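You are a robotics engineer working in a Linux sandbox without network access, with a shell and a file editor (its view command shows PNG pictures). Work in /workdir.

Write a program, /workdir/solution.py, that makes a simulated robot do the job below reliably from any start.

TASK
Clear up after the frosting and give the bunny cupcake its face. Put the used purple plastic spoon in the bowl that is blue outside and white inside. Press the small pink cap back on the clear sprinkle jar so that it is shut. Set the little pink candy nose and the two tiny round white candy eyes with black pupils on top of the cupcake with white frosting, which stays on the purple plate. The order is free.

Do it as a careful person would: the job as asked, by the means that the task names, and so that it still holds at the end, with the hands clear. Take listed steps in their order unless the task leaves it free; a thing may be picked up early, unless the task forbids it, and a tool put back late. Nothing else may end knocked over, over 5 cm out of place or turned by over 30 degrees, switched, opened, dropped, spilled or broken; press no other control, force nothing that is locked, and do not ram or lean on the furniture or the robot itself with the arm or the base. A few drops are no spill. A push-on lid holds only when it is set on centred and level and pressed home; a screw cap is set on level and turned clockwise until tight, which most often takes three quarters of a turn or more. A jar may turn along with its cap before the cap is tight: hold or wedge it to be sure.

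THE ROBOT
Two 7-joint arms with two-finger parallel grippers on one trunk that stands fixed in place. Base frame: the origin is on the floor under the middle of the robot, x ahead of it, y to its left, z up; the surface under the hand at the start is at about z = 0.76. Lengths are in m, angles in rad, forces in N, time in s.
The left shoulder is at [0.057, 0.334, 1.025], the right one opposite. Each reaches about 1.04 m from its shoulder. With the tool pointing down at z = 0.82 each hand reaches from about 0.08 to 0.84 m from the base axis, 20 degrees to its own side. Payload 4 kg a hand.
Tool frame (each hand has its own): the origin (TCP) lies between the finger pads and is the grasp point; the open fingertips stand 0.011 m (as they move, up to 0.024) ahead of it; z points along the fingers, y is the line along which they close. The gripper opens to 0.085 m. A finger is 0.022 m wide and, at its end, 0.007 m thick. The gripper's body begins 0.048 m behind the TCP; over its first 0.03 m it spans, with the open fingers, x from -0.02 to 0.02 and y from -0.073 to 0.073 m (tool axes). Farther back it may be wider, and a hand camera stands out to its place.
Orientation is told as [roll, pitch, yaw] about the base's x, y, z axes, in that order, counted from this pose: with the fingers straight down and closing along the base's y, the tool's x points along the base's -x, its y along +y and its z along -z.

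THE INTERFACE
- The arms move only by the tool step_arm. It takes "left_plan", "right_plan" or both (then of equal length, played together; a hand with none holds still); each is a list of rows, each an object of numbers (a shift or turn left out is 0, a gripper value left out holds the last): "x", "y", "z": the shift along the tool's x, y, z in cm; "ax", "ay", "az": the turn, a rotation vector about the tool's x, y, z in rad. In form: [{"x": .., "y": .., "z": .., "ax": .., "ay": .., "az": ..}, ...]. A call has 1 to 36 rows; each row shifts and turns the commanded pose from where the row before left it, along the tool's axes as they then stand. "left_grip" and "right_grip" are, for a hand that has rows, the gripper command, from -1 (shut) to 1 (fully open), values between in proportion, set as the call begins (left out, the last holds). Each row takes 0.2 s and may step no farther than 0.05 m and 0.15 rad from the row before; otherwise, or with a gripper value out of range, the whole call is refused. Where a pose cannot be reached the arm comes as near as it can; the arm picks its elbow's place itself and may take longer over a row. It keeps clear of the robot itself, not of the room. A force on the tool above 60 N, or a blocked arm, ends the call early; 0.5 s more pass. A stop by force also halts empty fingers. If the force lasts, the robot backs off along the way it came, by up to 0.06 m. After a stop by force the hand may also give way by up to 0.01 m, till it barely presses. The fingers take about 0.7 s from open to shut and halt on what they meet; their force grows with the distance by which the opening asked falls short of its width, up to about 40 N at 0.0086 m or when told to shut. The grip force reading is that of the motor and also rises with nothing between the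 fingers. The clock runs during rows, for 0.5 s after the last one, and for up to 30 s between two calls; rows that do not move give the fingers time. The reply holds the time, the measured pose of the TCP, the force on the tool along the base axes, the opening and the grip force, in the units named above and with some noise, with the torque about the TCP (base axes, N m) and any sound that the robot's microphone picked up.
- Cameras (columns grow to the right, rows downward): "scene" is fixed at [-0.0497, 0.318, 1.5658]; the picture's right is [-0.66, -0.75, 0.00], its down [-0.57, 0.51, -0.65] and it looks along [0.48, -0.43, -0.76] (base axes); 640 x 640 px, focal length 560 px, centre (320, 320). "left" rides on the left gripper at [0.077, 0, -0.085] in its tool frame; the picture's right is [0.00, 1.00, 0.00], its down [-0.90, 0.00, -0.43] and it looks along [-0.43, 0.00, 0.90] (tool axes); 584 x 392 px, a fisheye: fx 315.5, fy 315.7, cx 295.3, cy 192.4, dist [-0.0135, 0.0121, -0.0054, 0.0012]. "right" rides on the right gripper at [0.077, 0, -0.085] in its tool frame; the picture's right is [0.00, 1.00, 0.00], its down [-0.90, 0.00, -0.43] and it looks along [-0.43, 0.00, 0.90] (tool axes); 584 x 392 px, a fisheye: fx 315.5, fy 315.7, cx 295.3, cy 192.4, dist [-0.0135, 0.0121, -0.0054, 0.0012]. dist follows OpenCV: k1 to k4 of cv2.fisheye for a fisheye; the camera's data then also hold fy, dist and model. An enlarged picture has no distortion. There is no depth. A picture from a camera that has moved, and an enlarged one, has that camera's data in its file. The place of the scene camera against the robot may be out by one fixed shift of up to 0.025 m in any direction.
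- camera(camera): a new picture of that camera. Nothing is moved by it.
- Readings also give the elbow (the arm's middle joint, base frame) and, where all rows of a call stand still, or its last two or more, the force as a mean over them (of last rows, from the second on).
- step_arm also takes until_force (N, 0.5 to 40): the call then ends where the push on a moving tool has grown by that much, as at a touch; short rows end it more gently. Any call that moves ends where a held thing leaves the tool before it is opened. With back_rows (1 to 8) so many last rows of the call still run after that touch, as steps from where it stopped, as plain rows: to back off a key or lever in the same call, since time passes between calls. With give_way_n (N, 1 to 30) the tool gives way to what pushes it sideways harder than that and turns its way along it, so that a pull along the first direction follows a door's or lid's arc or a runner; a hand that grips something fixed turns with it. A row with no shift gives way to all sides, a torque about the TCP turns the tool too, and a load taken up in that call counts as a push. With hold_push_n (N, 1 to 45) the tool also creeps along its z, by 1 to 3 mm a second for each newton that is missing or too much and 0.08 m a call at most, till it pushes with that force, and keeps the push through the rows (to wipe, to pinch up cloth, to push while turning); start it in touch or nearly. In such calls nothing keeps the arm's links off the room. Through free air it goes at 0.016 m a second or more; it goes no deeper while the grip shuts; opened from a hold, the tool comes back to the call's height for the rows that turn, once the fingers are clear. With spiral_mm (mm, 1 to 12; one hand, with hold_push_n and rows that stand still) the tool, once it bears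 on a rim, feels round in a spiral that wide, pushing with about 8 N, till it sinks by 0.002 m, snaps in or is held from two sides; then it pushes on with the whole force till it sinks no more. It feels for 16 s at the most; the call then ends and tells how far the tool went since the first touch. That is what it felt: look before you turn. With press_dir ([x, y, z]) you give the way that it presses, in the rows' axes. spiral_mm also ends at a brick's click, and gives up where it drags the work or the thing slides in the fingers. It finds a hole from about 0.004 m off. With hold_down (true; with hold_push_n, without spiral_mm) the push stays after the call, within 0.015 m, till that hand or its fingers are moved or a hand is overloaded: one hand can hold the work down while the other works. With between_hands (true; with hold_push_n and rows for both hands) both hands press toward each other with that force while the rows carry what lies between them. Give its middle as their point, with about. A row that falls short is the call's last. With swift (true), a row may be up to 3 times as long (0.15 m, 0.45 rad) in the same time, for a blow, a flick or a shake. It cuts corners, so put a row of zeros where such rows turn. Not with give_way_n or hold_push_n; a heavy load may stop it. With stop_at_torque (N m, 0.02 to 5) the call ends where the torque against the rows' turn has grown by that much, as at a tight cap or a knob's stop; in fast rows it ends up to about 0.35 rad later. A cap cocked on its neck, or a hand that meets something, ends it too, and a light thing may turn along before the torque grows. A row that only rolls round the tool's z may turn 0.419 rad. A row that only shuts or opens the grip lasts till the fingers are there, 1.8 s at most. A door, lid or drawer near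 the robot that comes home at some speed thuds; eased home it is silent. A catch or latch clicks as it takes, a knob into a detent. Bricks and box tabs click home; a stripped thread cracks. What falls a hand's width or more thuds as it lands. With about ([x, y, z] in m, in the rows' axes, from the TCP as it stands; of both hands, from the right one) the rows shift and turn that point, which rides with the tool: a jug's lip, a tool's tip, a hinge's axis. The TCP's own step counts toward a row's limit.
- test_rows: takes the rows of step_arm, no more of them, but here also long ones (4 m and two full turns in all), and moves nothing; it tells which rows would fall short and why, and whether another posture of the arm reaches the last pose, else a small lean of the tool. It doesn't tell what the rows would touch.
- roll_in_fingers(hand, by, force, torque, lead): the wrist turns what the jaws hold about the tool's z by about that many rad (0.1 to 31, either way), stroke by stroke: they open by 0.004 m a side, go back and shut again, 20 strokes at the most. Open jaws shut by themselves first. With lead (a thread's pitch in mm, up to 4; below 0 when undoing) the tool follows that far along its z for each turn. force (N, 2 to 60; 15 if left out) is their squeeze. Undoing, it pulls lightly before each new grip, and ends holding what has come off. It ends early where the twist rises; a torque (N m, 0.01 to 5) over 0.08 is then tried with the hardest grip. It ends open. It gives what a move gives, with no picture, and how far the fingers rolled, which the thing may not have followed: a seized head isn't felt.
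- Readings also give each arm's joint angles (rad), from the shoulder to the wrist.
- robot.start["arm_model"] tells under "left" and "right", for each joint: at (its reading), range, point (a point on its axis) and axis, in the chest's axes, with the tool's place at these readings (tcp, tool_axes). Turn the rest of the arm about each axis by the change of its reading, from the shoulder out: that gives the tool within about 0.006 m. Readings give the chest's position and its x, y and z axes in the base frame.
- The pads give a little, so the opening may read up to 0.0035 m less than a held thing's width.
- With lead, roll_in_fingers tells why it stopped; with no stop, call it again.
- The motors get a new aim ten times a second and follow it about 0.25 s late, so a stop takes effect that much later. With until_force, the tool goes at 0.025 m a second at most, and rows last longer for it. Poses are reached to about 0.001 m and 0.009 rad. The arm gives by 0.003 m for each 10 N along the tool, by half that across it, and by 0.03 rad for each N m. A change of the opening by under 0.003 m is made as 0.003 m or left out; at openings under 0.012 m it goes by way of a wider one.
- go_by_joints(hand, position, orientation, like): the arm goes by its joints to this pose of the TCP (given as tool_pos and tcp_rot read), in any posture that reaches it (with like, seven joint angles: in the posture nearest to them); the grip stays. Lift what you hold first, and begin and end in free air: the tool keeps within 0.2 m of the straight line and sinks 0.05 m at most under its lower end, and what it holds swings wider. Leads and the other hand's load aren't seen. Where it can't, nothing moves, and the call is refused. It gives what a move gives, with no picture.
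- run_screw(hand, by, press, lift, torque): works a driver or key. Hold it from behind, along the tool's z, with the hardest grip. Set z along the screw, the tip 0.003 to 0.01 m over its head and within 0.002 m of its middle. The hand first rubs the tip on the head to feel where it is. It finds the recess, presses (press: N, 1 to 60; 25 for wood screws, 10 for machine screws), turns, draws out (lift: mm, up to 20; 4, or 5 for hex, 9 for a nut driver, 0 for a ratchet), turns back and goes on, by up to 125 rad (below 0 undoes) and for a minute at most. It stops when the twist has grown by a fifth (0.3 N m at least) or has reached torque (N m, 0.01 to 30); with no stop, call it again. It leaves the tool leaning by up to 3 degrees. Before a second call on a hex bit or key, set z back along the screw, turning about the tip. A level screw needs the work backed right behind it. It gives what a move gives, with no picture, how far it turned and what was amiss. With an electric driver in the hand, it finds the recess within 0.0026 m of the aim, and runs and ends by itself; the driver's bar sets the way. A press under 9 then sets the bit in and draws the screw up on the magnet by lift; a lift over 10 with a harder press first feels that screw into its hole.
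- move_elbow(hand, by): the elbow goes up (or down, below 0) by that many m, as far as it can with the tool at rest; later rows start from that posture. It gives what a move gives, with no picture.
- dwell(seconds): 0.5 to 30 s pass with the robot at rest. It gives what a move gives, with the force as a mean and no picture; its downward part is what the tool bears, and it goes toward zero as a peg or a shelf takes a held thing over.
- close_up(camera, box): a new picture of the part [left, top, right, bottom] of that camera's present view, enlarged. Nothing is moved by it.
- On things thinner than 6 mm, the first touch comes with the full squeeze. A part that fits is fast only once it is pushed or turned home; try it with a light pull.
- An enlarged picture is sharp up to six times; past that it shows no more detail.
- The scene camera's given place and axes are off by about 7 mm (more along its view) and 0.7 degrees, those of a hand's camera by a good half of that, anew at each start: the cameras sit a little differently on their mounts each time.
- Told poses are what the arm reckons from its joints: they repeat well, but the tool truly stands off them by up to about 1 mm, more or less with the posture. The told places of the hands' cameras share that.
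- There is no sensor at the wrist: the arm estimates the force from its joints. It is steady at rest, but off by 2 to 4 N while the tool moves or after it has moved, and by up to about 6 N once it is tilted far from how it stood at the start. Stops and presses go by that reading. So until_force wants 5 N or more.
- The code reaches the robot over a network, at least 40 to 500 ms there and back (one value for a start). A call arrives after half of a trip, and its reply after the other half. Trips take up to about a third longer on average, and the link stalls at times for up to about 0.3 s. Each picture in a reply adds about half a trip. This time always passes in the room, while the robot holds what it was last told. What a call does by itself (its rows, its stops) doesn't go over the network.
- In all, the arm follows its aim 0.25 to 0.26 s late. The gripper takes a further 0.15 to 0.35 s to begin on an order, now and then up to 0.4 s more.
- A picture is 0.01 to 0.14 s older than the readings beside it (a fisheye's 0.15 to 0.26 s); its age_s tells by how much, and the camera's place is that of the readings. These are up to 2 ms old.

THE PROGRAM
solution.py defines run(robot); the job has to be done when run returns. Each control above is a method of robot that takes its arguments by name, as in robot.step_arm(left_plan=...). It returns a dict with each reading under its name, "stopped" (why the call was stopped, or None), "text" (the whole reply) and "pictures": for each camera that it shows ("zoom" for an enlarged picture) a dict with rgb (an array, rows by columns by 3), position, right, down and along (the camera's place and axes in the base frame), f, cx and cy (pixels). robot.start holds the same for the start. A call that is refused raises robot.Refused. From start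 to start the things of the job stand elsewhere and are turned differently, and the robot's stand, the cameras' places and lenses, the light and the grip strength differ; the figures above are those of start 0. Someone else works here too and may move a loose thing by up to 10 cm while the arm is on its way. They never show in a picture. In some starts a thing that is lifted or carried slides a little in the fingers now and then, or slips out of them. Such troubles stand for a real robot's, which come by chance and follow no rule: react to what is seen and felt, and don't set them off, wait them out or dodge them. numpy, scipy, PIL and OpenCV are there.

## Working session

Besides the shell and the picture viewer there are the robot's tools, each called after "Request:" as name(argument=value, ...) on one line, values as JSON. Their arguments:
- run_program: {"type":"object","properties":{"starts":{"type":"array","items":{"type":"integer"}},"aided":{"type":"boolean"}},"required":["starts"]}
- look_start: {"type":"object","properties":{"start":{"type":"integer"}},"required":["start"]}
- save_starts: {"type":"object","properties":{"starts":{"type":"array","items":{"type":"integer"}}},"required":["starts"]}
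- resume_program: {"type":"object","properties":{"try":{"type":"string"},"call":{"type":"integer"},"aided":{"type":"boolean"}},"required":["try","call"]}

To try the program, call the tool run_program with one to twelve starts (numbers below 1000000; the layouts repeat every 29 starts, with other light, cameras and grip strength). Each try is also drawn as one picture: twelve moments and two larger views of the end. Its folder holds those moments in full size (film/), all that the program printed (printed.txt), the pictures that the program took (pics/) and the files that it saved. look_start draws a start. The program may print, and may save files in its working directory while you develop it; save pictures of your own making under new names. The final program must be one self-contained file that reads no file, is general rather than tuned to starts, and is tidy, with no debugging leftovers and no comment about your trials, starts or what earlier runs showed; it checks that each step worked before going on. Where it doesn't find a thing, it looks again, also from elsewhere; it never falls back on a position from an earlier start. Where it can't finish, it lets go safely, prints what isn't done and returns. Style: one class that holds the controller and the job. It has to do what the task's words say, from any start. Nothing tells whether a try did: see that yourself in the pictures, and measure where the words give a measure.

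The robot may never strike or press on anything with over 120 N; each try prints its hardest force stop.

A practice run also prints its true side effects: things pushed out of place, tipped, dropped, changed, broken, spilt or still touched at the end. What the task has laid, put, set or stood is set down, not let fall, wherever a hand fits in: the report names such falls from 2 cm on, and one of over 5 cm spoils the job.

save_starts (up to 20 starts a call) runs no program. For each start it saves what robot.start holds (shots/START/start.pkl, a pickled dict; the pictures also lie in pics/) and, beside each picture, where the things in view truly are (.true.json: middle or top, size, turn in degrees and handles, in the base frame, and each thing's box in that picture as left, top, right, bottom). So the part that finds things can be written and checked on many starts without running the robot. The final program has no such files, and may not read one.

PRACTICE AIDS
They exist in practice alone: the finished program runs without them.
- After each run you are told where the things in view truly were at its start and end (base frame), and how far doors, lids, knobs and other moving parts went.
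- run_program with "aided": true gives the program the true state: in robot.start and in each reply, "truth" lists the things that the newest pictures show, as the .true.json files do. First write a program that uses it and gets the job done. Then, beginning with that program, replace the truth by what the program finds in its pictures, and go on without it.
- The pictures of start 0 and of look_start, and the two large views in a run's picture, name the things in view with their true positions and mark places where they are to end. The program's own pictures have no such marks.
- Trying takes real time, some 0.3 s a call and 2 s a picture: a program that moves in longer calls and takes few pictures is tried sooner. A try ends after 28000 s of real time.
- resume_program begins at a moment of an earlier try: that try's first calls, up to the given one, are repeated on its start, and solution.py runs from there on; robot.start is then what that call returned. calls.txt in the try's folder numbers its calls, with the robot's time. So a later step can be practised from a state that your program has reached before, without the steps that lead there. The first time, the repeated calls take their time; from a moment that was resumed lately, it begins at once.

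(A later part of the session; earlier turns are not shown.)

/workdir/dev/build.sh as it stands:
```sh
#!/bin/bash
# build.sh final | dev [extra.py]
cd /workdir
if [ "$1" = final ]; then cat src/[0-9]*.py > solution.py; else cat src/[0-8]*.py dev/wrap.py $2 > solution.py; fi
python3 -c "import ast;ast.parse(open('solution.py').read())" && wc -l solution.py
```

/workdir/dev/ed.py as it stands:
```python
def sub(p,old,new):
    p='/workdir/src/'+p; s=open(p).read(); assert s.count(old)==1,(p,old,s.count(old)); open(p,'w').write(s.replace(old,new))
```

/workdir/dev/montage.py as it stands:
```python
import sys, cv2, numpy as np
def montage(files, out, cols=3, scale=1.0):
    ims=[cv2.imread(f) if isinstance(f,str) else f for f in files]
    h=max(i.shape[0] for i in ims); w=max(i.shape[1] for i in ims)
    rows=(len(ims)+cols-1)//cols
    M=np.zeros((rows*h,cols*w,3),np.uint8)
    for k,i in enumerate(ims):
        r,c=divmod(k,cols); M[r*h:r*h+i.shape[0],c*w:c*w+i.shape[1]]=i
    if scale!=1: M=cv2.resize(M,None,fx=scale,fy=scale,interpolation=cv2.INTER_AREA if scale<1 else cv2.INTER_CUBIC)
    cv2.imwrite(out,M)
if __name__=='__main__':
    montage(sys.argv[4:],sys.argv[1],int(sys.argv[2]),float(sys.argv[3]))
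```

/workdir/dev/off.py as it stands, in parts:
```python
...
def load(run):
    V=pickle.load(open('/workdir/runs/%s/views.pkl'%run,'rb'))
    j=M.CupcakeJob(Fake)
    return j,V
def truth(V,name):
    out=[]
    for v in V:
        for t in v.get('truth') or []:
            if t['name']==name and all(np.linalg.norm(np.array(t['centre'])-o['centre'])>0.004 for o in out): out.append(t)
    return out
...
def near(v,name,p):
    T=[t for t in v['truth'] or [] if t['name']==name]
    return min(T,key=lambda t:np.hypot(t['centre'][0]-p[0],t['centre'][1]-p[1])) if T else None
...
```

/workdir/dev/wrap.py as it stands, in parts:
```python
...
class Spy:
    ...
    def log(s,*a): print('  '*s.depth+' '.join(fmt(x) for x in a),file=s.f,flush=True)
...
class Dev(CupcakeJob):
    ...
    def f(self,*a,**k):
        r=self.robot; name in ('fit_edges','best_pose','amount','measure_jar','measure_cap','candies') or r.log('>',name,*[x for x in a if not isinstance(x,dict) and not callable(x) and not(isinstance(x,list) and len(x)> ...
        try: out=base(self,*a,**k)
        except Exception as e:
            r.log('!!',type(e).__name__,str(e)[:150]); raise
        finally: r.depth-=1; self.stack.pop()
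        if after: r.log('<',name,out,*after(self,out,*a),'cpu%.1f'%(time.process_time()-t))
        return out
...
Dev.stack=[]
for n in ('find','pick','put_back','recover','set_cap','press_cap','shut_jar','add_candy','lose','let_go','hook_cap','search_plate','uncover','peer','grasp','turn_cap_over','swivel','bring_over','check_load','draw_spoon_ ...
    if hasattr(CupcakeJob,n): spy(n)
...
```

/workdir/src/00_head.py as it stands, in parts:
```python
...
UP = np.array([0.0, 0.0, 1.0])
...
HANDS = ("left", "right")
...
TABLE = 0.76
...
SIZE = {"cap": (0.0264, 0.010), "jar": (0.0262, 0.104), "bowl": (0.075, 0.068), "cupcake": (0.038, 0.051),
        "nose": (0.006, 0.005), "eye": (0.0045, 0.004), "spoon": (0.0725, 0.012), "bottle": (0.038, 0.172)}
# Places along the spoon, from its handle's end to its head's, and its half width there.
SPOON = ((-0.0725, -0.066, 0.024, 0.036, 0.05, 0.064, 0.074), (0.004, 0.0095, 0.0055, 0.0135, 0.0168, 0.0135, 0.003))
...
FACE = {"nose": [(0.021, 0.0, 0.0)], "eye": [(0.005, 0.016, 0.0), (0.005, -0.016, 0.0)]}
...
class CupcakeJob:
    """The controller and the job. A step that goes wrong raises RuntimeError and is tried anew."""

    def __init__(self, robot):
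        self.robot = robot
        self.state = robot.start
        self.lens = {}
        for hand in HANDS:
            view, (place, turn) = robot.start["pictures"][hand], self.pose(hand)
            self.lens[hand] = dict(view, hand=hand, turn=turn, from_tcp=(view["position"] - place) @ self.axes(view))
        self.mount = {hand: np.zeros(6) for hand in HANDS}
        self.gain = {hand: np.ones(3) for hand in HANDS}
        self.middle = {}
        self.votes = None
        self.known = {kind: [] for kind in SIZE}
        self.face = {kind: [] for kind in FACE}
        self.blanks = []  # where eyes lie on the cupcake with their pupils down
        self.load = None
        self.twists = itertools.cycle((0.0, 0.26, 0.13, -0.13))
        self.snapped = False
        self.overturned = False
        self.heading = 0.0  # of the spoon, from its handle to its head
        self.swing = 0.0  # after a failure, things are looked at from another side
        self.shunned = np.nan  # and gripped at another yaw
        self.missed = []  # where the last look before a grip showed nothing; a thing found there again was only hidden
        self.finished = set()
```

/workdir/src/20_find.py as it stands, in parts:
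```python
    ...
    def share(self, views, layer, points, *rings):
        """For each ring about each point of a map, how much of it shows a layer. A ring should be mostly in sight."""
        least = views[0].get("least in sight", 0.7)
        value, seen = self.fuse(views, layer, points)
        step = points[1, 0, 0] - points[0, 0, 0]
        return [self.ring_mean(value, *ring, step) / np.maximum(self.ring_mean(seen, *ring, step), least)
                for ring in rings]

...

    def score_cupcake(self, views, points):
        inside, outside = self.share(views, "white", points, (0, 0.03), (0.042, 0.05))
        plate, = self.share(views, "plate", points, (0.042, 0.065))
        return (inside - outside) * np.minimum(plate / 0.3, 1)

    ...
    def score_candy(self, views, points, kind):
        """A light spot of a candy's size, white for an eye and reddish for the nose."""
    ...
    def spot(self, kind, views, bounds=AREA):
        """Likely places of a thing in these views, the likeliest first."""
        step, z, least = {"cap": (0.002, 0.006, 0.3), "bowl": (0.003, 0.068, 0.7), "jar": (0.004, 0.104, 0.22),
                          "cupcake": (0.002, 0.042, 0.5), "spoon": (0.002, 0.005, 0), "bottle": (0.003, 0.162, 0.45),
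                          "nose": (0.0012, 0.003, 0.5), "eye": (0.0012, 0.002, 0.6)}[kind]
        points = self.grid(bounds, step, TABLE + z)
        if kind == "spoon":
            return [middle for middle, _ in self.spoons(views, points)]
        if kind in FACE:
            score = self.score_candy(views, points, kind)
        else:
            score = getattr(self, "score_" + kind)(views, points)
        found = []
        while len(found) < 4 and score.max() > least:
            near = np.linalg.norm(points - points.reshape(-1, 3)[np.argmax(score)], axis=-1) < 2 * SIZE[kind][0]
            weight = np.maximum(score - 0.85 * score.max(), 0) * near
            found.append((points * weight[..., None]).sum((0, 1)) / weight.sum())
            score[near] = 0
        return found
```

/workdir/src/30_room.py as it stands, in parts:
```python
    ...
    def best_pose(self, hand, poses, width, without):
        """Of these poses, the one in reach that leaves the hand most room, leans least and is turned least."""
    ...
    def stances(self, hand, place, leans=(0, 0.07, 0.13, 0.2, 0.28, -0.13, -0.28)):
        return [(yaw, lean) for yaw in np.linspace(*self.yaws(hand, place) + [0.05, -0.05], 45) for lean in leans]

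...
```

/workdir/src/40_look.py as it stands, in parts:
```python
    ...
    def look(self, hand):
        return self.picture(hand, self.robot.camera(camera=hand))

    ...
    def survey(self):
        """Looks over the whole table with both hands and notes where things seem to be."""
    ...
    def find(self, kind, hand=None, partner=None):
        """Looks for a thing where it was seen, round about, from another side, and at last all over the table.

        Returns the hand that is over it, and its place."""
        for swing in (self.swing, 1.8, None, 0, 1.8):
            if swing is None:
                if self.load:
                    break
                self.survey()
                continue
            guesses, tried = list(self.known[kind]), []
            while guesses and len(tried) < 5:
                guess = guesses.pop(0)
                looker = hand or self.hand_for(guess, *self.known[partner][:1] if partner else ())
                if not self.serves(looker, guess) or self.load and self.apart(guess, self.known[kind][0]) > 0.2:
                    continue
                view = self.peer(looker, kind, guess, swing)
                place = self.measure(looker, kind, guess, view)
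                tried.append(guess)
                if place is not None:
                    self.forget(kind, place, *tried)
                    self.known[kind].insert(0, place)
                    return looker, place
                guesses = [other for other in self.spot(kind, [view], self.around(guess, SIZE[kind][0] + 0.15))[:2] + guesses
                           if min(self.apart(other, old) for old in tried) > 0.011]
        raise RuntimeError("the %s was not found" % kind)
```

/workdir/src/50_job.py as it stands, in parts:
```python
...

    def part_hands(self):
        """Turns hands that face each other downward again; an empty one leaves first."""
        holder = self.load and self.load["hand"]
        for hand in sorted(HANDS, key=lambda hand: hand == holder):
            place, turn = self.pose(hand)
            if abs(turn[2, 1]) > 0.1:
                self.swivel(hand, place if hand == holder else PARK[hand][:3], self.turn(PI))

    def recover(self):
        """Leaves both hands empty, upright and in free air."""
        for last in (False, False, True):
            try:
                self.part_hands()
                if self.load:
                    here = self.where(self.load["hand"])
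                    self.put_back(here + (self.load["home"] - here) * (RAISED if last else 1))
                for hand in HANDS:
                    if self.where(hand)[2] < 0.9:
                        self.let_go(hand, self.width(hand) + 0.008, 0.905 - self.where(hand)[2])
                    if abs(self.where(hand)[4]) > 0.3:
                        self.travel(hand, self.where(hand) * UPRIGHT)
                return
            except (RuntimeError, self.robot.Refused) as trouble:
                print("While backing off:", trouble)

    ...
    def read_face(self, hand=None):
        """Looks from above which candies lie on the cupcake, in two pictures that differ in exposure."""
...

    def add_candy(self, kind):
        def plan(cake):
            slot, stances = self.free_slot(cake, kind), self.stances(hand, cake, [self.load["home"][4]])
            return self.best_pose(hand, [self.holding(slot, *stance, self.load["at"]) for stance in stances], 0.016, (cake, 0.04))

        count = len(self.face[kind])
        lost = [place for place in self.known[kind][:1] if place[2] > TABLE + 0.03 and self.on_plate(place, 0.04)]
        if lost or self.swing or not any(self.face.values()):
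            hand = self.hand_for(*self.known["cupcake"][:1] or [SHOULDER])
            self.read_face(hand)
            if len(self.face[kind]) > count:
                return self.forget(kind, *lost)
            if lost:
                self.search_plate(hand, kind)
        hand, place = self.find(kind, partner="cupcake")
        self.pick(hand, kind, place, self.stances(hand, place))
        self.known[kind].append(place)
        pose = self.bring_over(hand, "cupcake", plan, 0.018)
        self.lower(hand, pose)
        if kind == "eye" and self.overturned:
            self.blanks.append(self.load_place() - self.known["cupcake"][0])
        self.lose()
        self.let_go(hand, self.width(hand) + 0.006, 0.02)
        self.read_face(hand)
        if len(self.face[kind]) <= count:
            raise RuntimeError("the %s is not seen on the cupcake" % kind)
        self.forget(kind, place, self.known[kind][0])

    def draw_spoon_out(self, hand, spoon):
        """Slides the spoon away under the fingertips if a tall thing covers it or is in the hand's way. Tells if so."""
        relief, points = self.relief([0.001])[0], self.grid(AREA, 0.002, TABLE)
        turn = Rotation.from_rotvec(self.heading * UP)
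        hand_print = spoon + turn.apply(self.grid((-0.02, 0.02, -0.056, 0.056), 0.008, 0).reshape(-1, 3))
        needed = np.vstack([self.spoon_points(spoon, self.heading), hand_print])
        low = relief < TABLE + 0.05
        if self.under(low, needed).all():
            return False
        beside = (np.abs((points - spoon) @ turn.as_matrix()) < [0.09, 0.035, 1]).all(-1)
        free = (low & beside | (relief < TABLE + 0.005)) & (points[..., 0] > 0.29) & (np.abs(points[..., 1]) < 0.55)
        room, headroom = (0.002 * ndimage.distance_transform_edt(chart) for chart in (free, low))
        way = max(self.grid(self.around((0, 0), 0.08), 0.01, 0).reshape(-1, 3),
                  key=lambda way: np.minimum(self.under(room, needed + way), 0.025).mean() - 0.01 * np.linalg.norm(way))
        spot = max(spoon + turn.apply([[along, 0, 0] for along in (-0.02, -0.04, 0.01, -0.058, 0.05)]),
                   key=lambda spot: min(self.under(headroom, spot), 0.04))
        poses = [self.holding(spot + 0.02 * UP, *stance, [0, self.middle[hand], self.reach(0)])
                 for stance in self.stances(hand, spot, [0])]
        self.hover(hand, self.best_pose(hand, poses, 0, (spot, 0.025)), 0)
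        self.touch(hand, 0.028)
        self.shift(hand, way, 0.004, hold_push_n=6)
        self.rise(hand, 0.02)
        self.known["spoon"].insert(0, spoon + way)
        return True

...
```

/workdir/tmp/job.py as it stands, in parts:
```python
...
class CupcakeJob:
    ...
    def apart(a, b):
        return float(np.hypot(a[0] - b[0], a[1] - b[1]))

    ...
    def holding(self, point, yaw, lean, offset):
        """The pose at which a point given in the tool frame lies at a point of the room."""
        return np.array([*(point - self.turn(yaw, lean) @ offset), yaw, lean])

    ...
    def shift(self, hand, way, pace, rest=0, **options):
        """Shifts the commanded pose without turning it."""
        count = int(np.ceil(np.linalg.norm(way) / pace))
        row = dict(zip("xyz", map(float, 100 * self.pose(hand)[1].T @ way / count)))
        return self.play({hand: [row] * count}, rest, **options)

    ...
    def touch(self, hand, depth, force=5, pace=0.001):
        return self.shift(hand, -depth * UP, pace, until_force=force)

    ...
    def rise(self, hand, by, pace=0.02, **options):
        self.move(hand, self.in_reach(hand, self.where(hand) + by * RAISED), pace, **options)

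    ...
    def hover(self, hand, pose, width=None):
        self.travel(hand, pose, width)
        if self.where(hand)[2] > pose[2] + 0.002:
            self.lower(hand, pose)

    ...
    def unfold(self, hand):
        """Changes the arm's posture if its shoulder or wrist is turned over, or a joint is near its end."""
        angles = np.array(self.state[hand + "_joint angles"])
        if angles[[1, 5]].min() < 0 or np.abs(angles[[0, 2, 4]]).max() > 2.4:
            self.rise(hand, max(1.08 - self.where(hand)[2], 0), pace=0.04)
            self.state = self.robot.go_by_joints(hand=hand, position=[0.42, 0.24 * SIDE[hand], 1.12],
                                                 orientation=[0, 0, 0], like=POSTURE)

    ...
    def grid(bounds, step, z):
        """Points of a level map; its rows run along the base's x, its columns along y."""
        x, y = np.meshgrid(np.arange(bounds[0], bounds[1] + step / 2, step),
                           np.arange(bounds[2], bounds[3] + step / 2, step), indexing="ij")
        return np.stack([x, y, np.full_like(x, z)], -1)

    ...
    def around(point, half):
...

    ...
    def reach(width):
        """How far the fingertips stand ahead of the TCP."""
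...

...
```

```bash
cd /workdir/dev; sed -n '/> stow_spoon/,$p' ../runs/034_start58001/log.txt | cut -c1-170 | head -42; cat ../runs/031_start99/printed.txt
```

```text
> stow_spoon
  > find bowl
    > peer right bowl [0.5618 -0.2498 0.8280] 0.0000
      #20 l t354.6 n22 [0.3588 0.4793 1.0394] F [-2.4, -1.3, 2.1] w 0.0195 g0.0
      #21 r t358.5 n15 [0.5617 -0.2191 0.9492] F [0.9, -0.2, 1.1] w 0.0850 g0.1
      #22 VIEW 12
    > measure right bowl [0.5618 -0.2498 0.8280]
    < measure [0.5616 -0.2491 0.8280] ERR[bowl] mm [-0.4  0.9] z 0.794 tilt 0 cpu0.0
  > find spoon right
    > peer right spoon [0.5052 -0.4725 0.7650] 0.0000
      #23 r t362.4 n13 [0.5052 -0.4330 0.9261] F [-0.3, -1.0, 2.2] w 0.0850 g0.1
      #24 VIEW 13
    > measure right spoon [0.5052 -0.4725 0.7650]
    < measure [0.5054 -0.4713 0.7650] ERR[spoon] mm [-0.6  0.7] z 0.766 tilt 0 cpu0.0
  > draw_spoon_out right [0.5054 -0.4713 0.7650]
    < best_pose [0.4865 -0.4684 0.8089 2.1286 0.0000] cpu0.1
    #25 r t366.2 n11 [0.4860 -0.4682 0.8568] F [-1.3, 0.6, 0.0] w 0.0000 g20.6
    #26 r t369.6 n13 [0.4864 -0.4680 0.8088] F [0.6, 0.2, 1.0] w 0.0000 g19.9
    #27 r t374.2 n28 [0.4858 -0.4683 0.7934] F [0.1, -1.8, 2.1] w 0.0000 g20.1 stopped in row 19 (right hand): the force on the tool changed by as much as was asked; the 
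    #28 r t377.2 n11 [0.4489 -0.4592 0.7930] F [2.0, -1.2, 7.3] w 0.0000 g20.3
    #29 r t379.0 n5 [0.4458 -0.4576 0.8107] F [0.2, 0.1, 0.0] w 0.0000 g20.3
  > find spoon right
    > peer right spoon [0.4654 -0.4613 0.7650] 0.0000
      #30 r t381.7 n9 [0.4453 -0.4279 0.9200] F [-0.5, -0.2, 0.4] w 0.0850 g0.0
      #31 VIEW 14
    > measure right spoon [0.4654 -0.4613 0.7650]
    < measure [0.4694 -0.4616 0.7650] ERR[spoon] mm [0.4 0.4] z 0.766 tilt 0 cpu0.0
  > pick right spoon [0.4694 -0.4616 0.7650]
    < best_pose [0.4695 -0.4605 0.7837 3.0338 0.0000] cpu0.1
    #32 r t386.0 n14 [0.4689 -0.4604 0.8532] F [-1.0, -0.9, -0.2] w 0.0605 g0.0
    > measure right spoon [0.4694 -0.4616 0.7650]
      #33 VIEW 15
    < measure [0.4691 -0.4623 0.7650] ERR[spoon] mm [ 0.1 -0.3] z 0.766 tilt 0 cpu0.1
    > grasp right spoon [0.4692 -0.4612 0.7837 3.0338 0.0000] 0.0030
      #34 r t388.7 n7 [0.4693 -0.4608 0.8021] F [0.1, 0.5, 1.4] w 0.0285 g0.1
      #35 r t390.7 n6 [0.4695 -0.4610 0.7906] F [0.2, -0.3, 0.8] w 0.0285 g0.0
      #36 r t393.2 n20 [0.4698 -0.4615 0.7838] F [1.8, -1.6, 2.9] w 0.0285 g0.4 stopped in row 8 (right hand): the force on the tool changed by as much as was asked; the 
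      #37 r t394.2 n1 [0.4695 -0.4614 0.7847] F [2.2, -0.4, 0.7] w 0.0285 g0.1
      #38 r t396.3 n4 [0.4695 -0.4614 0.7847] F [2.1, -0.1, 0.6] w 0.0144 g24.9
    #39 r t398.3 n6 [0.4693 -0.4613 0.7991] F [-0.8, 0.6, -0.6] w 0.0144 g24.6
    > check_load
  > bring_over right bowl 0.0750
At the cap: stopped in row 12 (left hand): the held thing left the tool; the commanded pose is now the measured one
At the nose: the nose has been moved
At the nose: stopped in row 6 (right hand): the held thing left the tool; the commanded pose is now the measured one
At the nose: the nose was not found
At the nose: the nose was not found
At the nose: the nose was not found
At the nose: the nose was not found
Not done: the nose is not on the cupcake
```

```bash
cd /workdir/dev; python3 - <<'E'
from off import *
D=pickle.load(open('/workdir/runs/031_start99/views.pkl','rb')); V=D['views']; last=None
for i,v in enumerate(V):
    T={t['name']:t for t in v['truth'] or []}
    n=T.get('candy nose')
    if n and (last is None or np.linalg.norm(np.array(n['centre'])-last)>0.003):
        last=np.array(n['centre']); print(i,v['call'],v['tag'],n['centre'],n.get('tilt'),'bowl',T.get('cereal bowl',{}).get('centre'),'cake',T.get('frosted cupcake',{}).get('centre'),[t['centre'] for t in v['truth'] if 'plate' in t['name']])
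print([ (i,v['call']) for i,v in enumerate(V) if any(t['name']=='candy nose' for t in v['truth'] or [])])
E
grep -n "!! Runtime.*left the tool" -B12 ../runs/031_start99/log.txt | tail -22 | cut -c1-180
```

```text
0 4 survey [0.562, -0.085, 0.762] 0 bowl [0.381, -0.28, 0.794] cake [0.352, -0.075, 0.789] [[0.35, -0.094, 0.77]]
32 86 add_candy/pick/measure [0.602, -0.16, 0.762] 0 bowl [0.381, -0.28, 0.794] cake [0.352, -0.075, 0.789] [[0.695, -0.234, 0.77], [0.35, -0.094, 0.77]]
40 109 add_candy/read_face/find/peer [0.631, -0.158, 0.762] 0 bowl [0.381, -0.28, 0.794] cake [0.352, -0.075, 0.789] [[0.35, -0.094, 0.77]]
[(0, 4), (1, 5), (2, 7), (3, 8), (4, 10), (5, 11), (6, 13), (7, 14), (8, 16), (9, 17), (10, 19), (11, 20), (12, 23), (13, 24), (14, 25), (15, 27), (16, 28), (17, 31), (18, 38), (19, 43), (20, 44), (21, 45), (22, 47), (23, 48), (24, 50), (25, 58), (26, 61), (27, 69), (28, 80), (29, 81), (30, 83), (31, 84), (32, 86), (33, 90), (34, 91), (35, 93), (36, 94), (37, 96), (38, 97), (39, 100), (40, 109), (41, 110), (42, 112), (43, 113), (44, 116), (45, 117), (46, 120), (47, 121), (48, 123), (49, 124), (50, 126), (51, 127), (52, 130), (53, 131), (54, 134), (55, 135), (56, 138), (57, 139), (58, 141), (59, 142), (60, 144), (61, 145), (62, 147), (63, 148), (64, 150), (65, 151), (66, 154), (67, 155), (68, 157), (69, 158), (70, 161), (71, 162), (72, 164), (73, 165), (74, 168), (75, 169), (76, 171), (77, 172), (78, 175), (79, 176), (80, 178), (81, 179), (82, 181), (83, 182), (84, 184), (85, 185), (86, 187), (87, 188), (88, 191), (89, 192), (90, 194), (91, 195), (92, 198), (93, 199), (94, 201), (95, 202), (96, 204), (97, 205), (98, 208), (99, 209), (100, 212), (101, 213), (102, 216), (103, 217), (104, 220), (105, 221), (106, 223), (107, 224), (108, 226), (109, 227), (110, 229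), (111, 230), (112, 232), (113, 233), (114, 236), (115, 237), (116, 239), (117, 240), (118, 243), (119, 244), (120, 246), (121, 247), (122, 250), (123, 251), (124, 253), (125, 254), (126, 257), (127, 258), (128, 260), (129, 261), (130, 263), (131, 264), (132, 266), (133, 267), (134, 269), (135, 270), (136, 273), (137, 274), (138, 276), (139, 277), (140, 280), (141, 281), (142, 283), (143, 284), (144, 287), (145, 288), (146, 290), (147, 296), (148, 298), (149, 303), (150, 304), (151, 307), (152, 308), (153, 312), (154, 320), (155, 322), (156, 327), (157, 328), (158, 333), (159, 335), (160, 337), (161, 347), (162, 354)]
84-      < measure_cap [0.4290 0.1904 0.7789] ERR[cap] mm [-0.   0.4] z 0.779 tilt 0 cpu0.1
85-  > set_cap left
86-    < best_pose [0.7649 0.1715 0.9032 2.0205 0.1290] cpu0.1
87-    #39 l t82.9 n23 [0.6248 0.1805 0.8617] F [0.9, 0.0, 0.8] w 0.0499 g0.1 stopped in row 12 (left hand): the held thing left the tool; the commanded pose is now the measured on
88-    > lose
89:    !! RuntimeError stopped in row 12 (left hand): the held thing left the tool; the commanded pose is now the measured one
90:  !! RuntimeError stopped in row 12 (left hand): the held thing left the tool; the commanded pose is now the measured one
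--
237-    #99 r t211.6 n5 [0.6028 -0.1610 0.8180] F [0.3, 1.6, -0.5] w 0.0229 g0.0
238-    > measure right nose [0.6021 -0.1615 0.7625]
239-      #100 VIEW 39
240-      < candies ([0.6009 -0.1606 0.7625]) ERR[nose] mm [-1.1 -0.6] z 0.762 tilt 0 cpu0.0
241-    < measure [0.6009 -0.1606 0.7625] ERR[nose] mm [-1.1 -0.6] z 0.762 tilt 0 cpu0.2
242-    > grasp right nose [0.6012 -0.1601 0.7842 2.5465 0.0000] 0.0060
243-      #101 r t214.2 n5 [0.6007 -0.1601 0.7946] F [1.1, 1.5, 0.6] w 0.0229 g0.0
244-      #102 r t215.8 n4 [0.6014 -0.1599 0.7913] F [1.4, 2.1, 0.6] w 0.0229 g0.1
245-      #103 r t218.9 n20 [0.6014 -0.1601 0.7845] F [1.1, 1.4, 1.5] w 0.0232 g0.2 stopped in row 11 (right hand): the force on the tool changed by as much as was asked; the comma
246-      #104 r t220.9 n4 [0.6014 -0.1601 0.7849] F [1.4, 1.6, 0.3] w 0.0124 g25.3
247-    #105 r t222.6 n10 [0.6014 -0.1595 0.8085] F [1.9, 1.3, -0.8] w 0.0047 g0.0 stopped in row 6 (right hand): the held thing left the tool; the commanded pose is now the measur
248-    > lose
249:    !! RuntimeError stopped in row 6 (right hand): the held thing left the tool; the commanded pose is now the measured one
250:  !! RuntimeError stopped in row 6 (right hand): the held thing left the tool; the commanded pose is now the measured one
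```

```bash
cd /workdir/dev; cat > t_gap.py <<'E'
from off import *
seen=set()
for d in sorted(glob.glob('/workdir/runs/0[23][0-9]_start*')):
    run=d.split('/')[-1]; L=int(run[9:])%29
    if run[:3] not in ('027','029','031','032'): continue
    V=pickle.load(open(d+'/views.pkl','rb'))['views']
    dishes=truth(V[:10],'plastic plate')+truth(V[:10],'cereal bowl')
    first=truth(V[:10],'candy nose')+truth(V[:10],'candy eye')
    later=[t for t in truth(V,'candy nose')+truth(V,'candy eye') if t['centre'][2]<0.772 and all(np.hypot(*(np.array(t['centre'])-f['centre'])[:2])>0.02 for f in first)]
    def g(c): return min((round(float(np.hypot(*(np.array(c['centre'])-t['centre'])[:2])-(0.075 if 'bowl' in t['name'] else 0.092)),3),t['name'][-5:]+('P' if t['centre'][0]<.5 and 'plate' in t['name'] else '')) for t in dishes)
    if L not in seen or later: print(run,L,sorted(g(c) for c in first)[:2],'later',[g(c) for c in later])
    seen.add(L)
print(dishes)
E
python3 t_gap.py
```

```text
027_start10 10 [(0.189, 'plateP'), (0.206, 'plate')] later []
027_start11 11 [] later []
027_start12 12 [(0.053, ' bowl'), (0.091, 'plateP')] later [(0.142, 'plateP')]
027_start14 14 [(0.053, 'plateP'), (0.169, 'plateP')] later []
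027_start15 15 [(0.129, 'plateP'), (0.182, 'plate')] later [(0.247, 'plate'), (0.204, 'plate')]
027_start16 16 [(0.166, 'plateP'), (0.174, 'plate')] later []
027_start17 17 [(0.171, 'plateP'), (0.241, 'plate')] later []
027_start18 18 [(0.031, 'plateP'), (0.097, 'plate')] later []
027_start5 5 [(0.056, 'plateP'), (0.096, 'plate')] later []
027_start7 7 [(0.105, 'plateP'), (0.11, 'plateP')] later []
027_start9 9 [(0.107, 'plateP'), (0.136, 'plateP')] later []
029_start58 0 [(0.104, 'plateP'), (0.185, 'plateP')] later []
029_start59 1 [(0.192, 'plateP'), (0.227, 'plateP')] later [(0.236, 'plateP')]
029_start60 2 [(0.027, 'plateP'), (0.043, ' bowl')] later []
029_start61 3 [(0.035, 'plateP'), (0.131, 'plate')] later []
029_start62 4 [(0.224, 'plate'), (0.257, 'plateP')] later []
029_start64 6 [(0.049, 'plateP'), (0.054, ' bowl')] later [(0.077, 'plateP')]
029_start66 8 [(0.171, 'plateP'), (0.199, 'plateP')] later []
029_start67 9 [(0.107, 'plateP'), (0.136, 'plateP')] later [(0.131, 'plateP')]
029_start68 10 [(0.189, 'plateP'), (0.206, 'plate')] later [(0.214, 'plateP')]
031_start1178 18 [(0.031, 'plateP'), (0.097, 'plate')] later [(0.017, 'plateP')]
031_start70 12 [(0.053, ' bowl'), (0.091, 'plateP')] later [(0.032, 'plateP')]
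031_start71 13 [(0.096, ' bowl'), (0.296, 'plateP')] later []
031_start73 15 [(0.129, 'plateP'), (0.182, 'plate')] later [(0.08, 'plateP')]
031_start74 16 [(0.166, 'plateP'), (0.174, 'plate')] later [(0.164, 'plateP')]
031_start91 4 [(0.224, 'plate'), (0.257, 'plateP')] later [(0.206, 'plateP')]
031_start99 12 [(0.053, ' bowl'), (0.091, 'plateP')] later [(0.027, 'plate'), (0.007, 'plate')]
032_start1172 12 [(0.053, ' bowl'), (0.091, 'plateP')] later [(-0.048, 'plateP')]
032_start290013 13 [(0.096, ' bowl'), (0.296, 'plateP')] later [(0.056, 'plate')]
032_start580015 15 [(0.129, 'plateP'), (0.182, 'plate')] later [(0.26, 'plate'), (0.243, 'plateP')]
032_start75 17 [(0.171, 'plateP'), (0.241, 'plate')] later [(0.225, 'plateP')]
[{'name': 'plastic plate', 'centre': [0.35, 0.044, 0.77], 'size': [0.184, 0.184, 0.019], 'yaw': 93.0, 'tilt': 0, 'foot_top_z': [0.76, 0.779]}, {'name': 'plastic plate', 'centre': [0.695, -0.096, 0.77], 'size': [0.184, 0.184, 0.019], 'yaw': 86.0, 'tilt': 0, 'foot_top_z': [0.76, 0.779]}, {'name': 'cereal bowl', 'centre': [0.489, -0.153, 0.794], 'size': [0.15, 0.148, 0.068], 'yaw': -98.0, 'tilt': 0, 'foot_top_z': [0.76, 0.828]}]
```

```bash
cd /workdir/dev; python3 - <<'E'
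from ed import sub
sub('00_head.py','''"spoon": (0.0725, 0.012), "bottle": (0.038, 0.172)}
''','''"spoon": (0.0725, 0.012), "bottle": (0.038, 0.172),
        "plate": (0.098, 0.019), "mint": (0.098, 0.019)}
DISHES = {"bowl": "white", "plate": "plate", "mint": "mint"}  # the bowl, the purple and the green plate: their layers
''')
sub('00_head.py','''        self.finished = set()
''','''        self.trail = []  # where candies were last known to be
        self.eased = {dish: np.zeros(3) for dish in DISHES}
        self.finished = set()
''')
sub('20_find.py','''    def score_cupcake(self''','''    def score_plate(self, views, points, kind):
        inside, outside = self.share(views, kind, points, (0.06, 0.096), (0.11, 0.125))
        return inside - outside

    def score_cupcake(self''')
sub('20_find.py','''"nose": (0.0012, 0.003, 0.5), "eye": (0.0012, 0.002, 0.6)}[kind]''','''"nose": (0.0012, 0.003, 0.5), "eye": (0.0012, 0.002, 0.6),
                          "plate": (0.004, 0.016, 0.45), "mint": (0.004, 0.016, 0.45)}[kind]''')
sub('20_find.py','''        if kind in FACE:
            score = self.score_candy(views, points, kind)
''','''        if kind in FACE:
            score = self.score_candy(views, points, kind)
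        elif kind in ("plate", "mint"):
            score = self.score_plate(views, points, kind)
''')
sub('50_job.py','''    def part_hands(self):
''','''    def slide(self, hand, spot, way):
        """Presses the shut fingertips on something that lies flat, and draws it along the table."""
        poses = [self.holding(spot + 0.02 * UP, *stance, [0, self.middle[hand], self.reach(0)])
                 for stance in self.stances(hand, spot, [0])]
        self.hover(hand, self.best_pose(hand, poses, 0, (spot, 0.025)), 0)
        self.touch(hand, 0.028)
        self.shift(hand, way, 0.003, hold_push_n=6)
        self.rise(hand, 0.075, pace=0.01)

    def ease_dish(self, places, within):
        """Slides the dish whose rim is nearest to one of these places a little away from it. Tells whether one was near.

        A dish never ends more than 36 mm from where it stood."""
        pairs = [(self.apart(place, middle) - SIZE[dish][0], dish, place)
                 for dish in DISHES for middle in self.known[dish][:1] for place in places]
        gap, dish, place = min(pairs, key=lambda pair: abs(pair[0]), default=(np.inf, None, None))
        if abs(gap) > within:
            return False
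        self.trail = [other for other in self.trail if self.apart(other, place) > 0.01]
        hand, middle = self.find(dish)
        points = self.grid(self.around(middle, 0.08), 0.002, TABLE + 0.004)
        bare, = self.share([self.look(hand)], DISHES[dish], points, (0, 0.018))
        off = np.linalg.norm((points - middle)[..., :2], axis=-1)
        spot = points.reshape(-1, 3)[np.argmax((bare - off) * (off < 0.052))]
        away = (middle - self.eased[dish] - place) * [1, 1, 0]
        way = 0.036 * away / np.linalg.norm(away) - self.eased[dish]
        self.eased[dish] += way
        self.slide(hand, spot, way)
        self.survey()
        self.read_face()
        return True

    def part_hands(self):
''')
sub('50_job.py','''        poses = [self.holding(spot + 0.02 * UP, *stance, [0, self.middle[hand], self.reach(0)])
                 for stance in self.stances(hand, spot, [0])]
        self.hover(hand, self.best_pose(hand, poses, 0, (spot, 0.025)), 0)
        self.touch(hand, 0.028)
        self.shift(hand, way, 0.004, hold_push_n=6)
        self.rise(hand, 0.02)
''','''        self.slide(hand, spot, way)
''')
sub('50_job.py','''        hand, place = self.find(kind, partner="cupcake")
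''','''        hand, place = self.find_candy(kind)
''')
sub('50_job.py','''    def add_candy(self, kind):
''','''    def find_candy(self, kind):
        """Finds a candy. Where it is hidden or out of the fingers' reach under a dish's rim, the dish is eased aside."""
        self.trail += self.known[kind][:len(FACE[kind]) - len(self.face[kind])]
        try:
            hand, place = self.find(kind, partner="cupcake")
            if not self.ease_dish([place], 0.012):
                return hand, place
        except RuntimeError:
            if not self.ease_dish(self.trail, 0.12):
                raise
        return self.find(kind, partner="cupcake")

    def add_candy(self, kind):
''')
E
sed -i "s/'check_load','draw_spoon_out'):/'check_load','draw_spoon_out','ease_dish','slide'):/" wrap.py; grep -n "^10[4-9] " ../runs/031_start99/calls.txt
```

```text
104:104 220.9 s step_arm
105:105 222.6 s step_arm
106:106 224.7 s step_arm
107:107 228.1 s step_arm
108:108 232.3 s step_arm
109:109 232.7 s camera
```

```bash
cd /workdir/dev; python3 - <<'E'
from ed import sub
sub('50_job.py','''            hand, place = self.find(kind, partner="cupcake")
            if not self.ease_dish([place], 0.012):
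                return hand, place
        except RuntimeError:
''','''            hand, place = self.find(kind, partner="cupcake")
            if not self.ease_dish([place], 0.02):
                return hand, place
        except LookupError:
''')
sub('50_job.py','''        pairs = [(self.apart(place, middle) - SIZE[dish][0], dish, place)
                 for dish in DISHES for middle in self.known[dish][:1] for place in places]
        gap, dish, place = min(pairs, key=lambda pair: abs(pair[0]), default=(np.inf, None, None))
        if abs(gap) > within:
''','''        pairs = [(abs(self.apart(place, middle) - SIZE[dish][0] + 0.008), dish, place)
                 for dish in DISHES for middle in self.known[dish][:1] for place in places]
        gap, dish, place = min(pairs, key=lambda pair: pair[0], default=(np.inf, None, None))
        if gap > within:
''')
sub('40_look.py','raise RuntimeError("the %s was not found" % kind)','raise LookupError("the %s was not found" % kind)')
sub('50_job.py','''        except (RuntimeError, self.robot.Refused) as trouble:
            print("At the''','''        except (RuntimeError, LookupError, self.robot.Refused) as trouble:
            print("At the''')
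sub('00_head.py','A step that goes wrong raises RuntimeError and is tried anew.','A step that goes wrong raises an error and is tried anew.')
E
cat > x_res.py <<'E'

def MAIN(job):
    job.survey(); job.finished|={'cap','spoon'}; job.known['nose'].insert(0,np.array([0.6014,-0.1595,0.785])); job.run()
E
./build.sh dev dev/x_res.py
```

```text
1465 solution.py
```

Request:
resume_program(try="031_start99", call=107, aided=true)

```text
start 99: the program ran to its end; ended at 626 s after 170 calls; force stops 0; side effects: none; picture: runs/035_start99/film.png
truly, at the start (base frame, m): plastic spoon middle [0.437, -0.433, 0.766], turned -29.0 degrees; cereal bowl middle [0.381, -0.28, 0.794], turned -179.0 degrees; sprinkle jar middle [0.766, 0.168, 0.812], turned -121.0 degrees; candy nose middle [0.562, -0.085, 0.762], turned 59.0 degrees; frosted cupcake middle [0.352, -0.075, 0.789]; jar cap middle [0.43, 0.19, 0.765], turned 90.0 degrees; sugar bunny ear middle [0.392, -0.133, 0.765], turned 114.0 degrees; sugar bunny ear middle [0.404, -0.106, 0.765], turned 98.0 degrees; liquorice whisker middle [0.328, -0.137, 0.764], turned 150.0 degrees; plastic plate middle [0.35, -0.094, 0.77], turned 93.0 degrees; turntable platter middle [0.665, -0.48, 0.823], turned to 0.0 degrees (shut 0.0, open 360.0); liquorice whisker middle [0.316, -0.112, 0.764], turned 120.0 degrees; plastic plate middle [0.695, -0.234, 0.77], turned 86.0 degrees; sugar bunny ear middle [0.698, -0.272, 0.765], turned -100.0 degrees; golden syrup bottle flip lid middle [0.62, 0.45, 0.931], turned to -0.0 degrees (shut 0.0, open 150.0); plastic spoon middle [0.41, 0.381, 0.766], turned -174.0 degrees
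truly, at the end (base frame, m): plastic spoon middle [0.437, -0.433, 0.766], turned -29.0 degrees; cereal bowl middle [0.381, -0.28, 0.794], turned -179.0 degrees; sprinkle jar middle [0.77, 0.168, 0.812], turned -122.0 degrees; candy nose middle [0.374, -0.076, 0.811], turned 159.0 degrees; frosted cupcake middle [0.352, -0.075, 0.789]; candy eye middle [0.359, -0.06, 0.812], turned 64.0 degrees; candy eye middle [0.357, -0.09, 0.812], turned -141.0 degrees; plastic spoon middle [0.41, 0.381, 0.766], turned -174.0 degrees; turntable platter middle [0.665, -0.48, 0.823], turned to 0.0 degrees (shut 0.0, open 360.0); cake turntable middle [0.665, -0.48, 0.786], turned 90.0 degrees; liquorice whisker middle [0.328, -0.137, 0.764], turned 150.0 degrees; sugar bunny ear middle [0.392, -0.133, 0.765], turned 114.0 degrees
truly, parts that move: turntable platter turns from 0 (shut) to 360 (open) degrees: 0 at the start, 0 to 0 on the way, 0 at the end; golden syrup bottle flip lid turns from 0 (shut) to 150 (open) degrees: -0 at the start, -0 to -0 on the way, -0 at the end
```

```bash
cd /workdir/dev; cat ../runs/035_start99/printed.txt; sed -n '/> add_candy/,$p' ../runs/035_start99/log.txt | grep -v "VIEW\|> peer\|> measure\|< candies" | cut -c1-170 | head -120 | grep -n "" | sed -n '1,110p' | grep -v "#[0-9]* [lr] t.* n[0-9]* .*w 0.0[28]"
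```

```text
1:> add_candy nose
2:  > read_face right
3:    > find cupcake right
6:      < measure [0.3530 -0.0761 0.8020] ERR[cupcake] mm [ 1.  -1.1] z 0.789 tilt None cpu0.0
7:  < read_face None {'nose': 0, 'eye': 0} cpu1.0
8:  > find nose
10:    < measure None  cpu0.2
13:    < measure None  cpu0.2
16:    < measure None  cpu0.2
18:    < measure None  cpu0.2
20:    < measure None  cpu0.2
23:    < measure None  cpu0.2
24:    > survey
37:    < survey None middle 0.0009 0.0005 
38:      cap ()  
39:      jar ([0.7658 0.1690 0.8640], [0.8177 0.1674 0.8640], [0.4069 -0.1400 0.8640])  
40:      bowl ([0.3796 -0.2806 0.8280])  
41:      cupcake ([0.3542 -0.0761 0.8020])  
42:      nose ([0.4832 0.0306 0.7630])  
43:      eye ([0.4829 0.0308 0.7620], [0.4772 -0.1964 0.7620])  
44:      spoon ([0.4363 -0.4335 0.7650])  
45:      bottle ([0.6231 0.4488 0.9220])  
46:      plate ([0.3495 -0.0932 0.7760])  
47:      mint ([0.6969 -0.2341 0.7760])  cpu8.0
50:    < measure None  cpu0.2
52:    < measure None  cpu0.2
55:    < measure None  cpu0.2
56:    !! LookupError the nose was not found
57:  > ease_dish ([0.6014 -0.1595 0.7850]) 0.1200
58:    > find mint
60:      < measure [0.6980 -0.2344 0.7760] ERR[mint] mm [221.  -38.4] z 0.762 tilt 0 cpu0.0
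61:    > slide right [0.6980 -0.2344 0.7640] [0.0285 -0.0221 -0.0000]
62:      < best_pose [0.6979 -0.2339 0.8079 3.2904 0.0000] cpu0.1
63:      #76 r t414.2 n9 [0.6978 -0.2337 0.8115] F [0.1, 2.6, -1.5] w 0.0000 g35.6
64:      #77 r t415.8 n4 [0.6980 -0.2334 0.8080] F [0.1, 2.8, -0.7] w 0.0000 g35.5
65:      #78 r t422.0 n28 [0.6989 -0.2342 0.7872] F [0.3, 2.2, -0.9] w 0.0000 g34.1 stopped in row 26 (right hand): the force on the tool changed by as much as was asked; th
66:      #79 r t425.4 n13 [0.7275 -0.2547 0.7870] F [-1.3, 3.9, 6.7] w 0.0000 g33.6
67:      #80 r t428.5 n11 [0.7275 -0.2554 0.8578] F [-1.0, 1.5, -1.8] w 0.0000 g35.5
68:    > survey
70:      #81 r t430.4 n5 [0.7243 -0.2553 1.0001] F [0.7, 2.7, 0.3] w 0.0000 g34.9
81:    < survey None middle 0.0009 0.0005 
82:      cap ()  
83:      jar ([0.7669 0.1697 0.8640], [0.8210 0.1659 0.8640])  
84:      bowl ([0.3796 -0.2806 0.8280])  
85:      cupcake ([0.3543 -0.0764 0.8020])  
86:      nose ([0.6319 -0.1588 0.7630], [0.4835 0.0305 0.7630])  
87:      eye ([0.4831 0.0309 0.7620], [0.4774 -0.1964 0.7620], [0.6323 -0.1583 0.7620])  
88:      spoon ([0.4363 -0.4335 0.7650])  
89:      bottle ([0.6228 0.4489 0.9220])  
90:      plate ([0.3497 -0.0933 0.7760])  
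91:      mint ([0.7262 -0.2539 0.7760])  cpu7.7
92:    > read_face
93:      > find cupcake None
96:        < measure [0.3532 -0.0760 0.8020] ERR[cupcake] mm [ 1.2 -1. ] z 0.789 tilt None cpu0.0
97:    < read_face None {'nose': 0, 'eye': 0} cpu1.1
98:  > find nose
99:      #102 r t479.0 n16 [0.6183 -0.1208 0.9204] F [-0.8, 1.5, 0.2] w 0.0195 g0.1
100:    < measure [0.6314 -0.1583 0.7625] ERR[nose] mm [ 0.4 -0.3] z 0.762 tilt 0 cpu0.2
101:  > pick right nose [0.6314 -0.1583 0.7625]
102:    < best_pose [0.6318 -0.1580 0.7842 2.1385 0.0000] cpu0.2
105:    < measure [0.6316 -0.1580 0.7625] ERR[nose] mm [ 0.6 -0. ] z 0.762 tilt 0 cpu0.2
106:    > grasp right nose [0.6321 -0.1577 0.7842 2.1385 0.0000] 0.0060
110:      #111 r t494.7 n4 [0.6326 -0.1572 0.7850] F [0.1, 1.6, 1.3] w 0.0112 g20.6
```

```bash
cd /workdir/dev; cat > x_stage.py <<'E'

def MAIN(job):
    for h in HANDS: job.unfold(h)
    job.survey(); job.finished|={'cap','spoon'}
    candies=job.known['nose'][:1]+job.known['eye'][:2]
    gap={d:min((job.apart(c,job.known[d][0])-SIZE[d][0],i) for i,c in enumerate(candies)) for d in ('bowl','plate')}
    dish='bowl' if gap['bowl'][0]<0.06 and gap['plate'][0]>0.03 else 'plate'
    c=candies[gap[dish][1]]; m=job.known[dish][0]; u=(c-m)*[1,1,0]; r=np.linalg.norm(u); u/=r
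    want={'bowl':0.055 if gap['plate'][0]>0.06 else 0.078,'plate':0.086 if gap['bowl'][0]<0.06 else 0.1}[dish]
    print('stage',dish,gap,want,'candy',gap[dish][1])
    job.eased[dish]=(0.036-(r-want))*u
    old={k:list(job.known[k]) for k in FACE}
    job.ease_dish([m-u*(SIZE[dish][0]-0.008)],0.02); job.eased[dish]=np.zeros(3)
    job.known.update(old)
    job.robot.log('STAGED')
    job.run()
E
./build.sh dev dev/x_stage.py
```

```text
1478 solution.py
```

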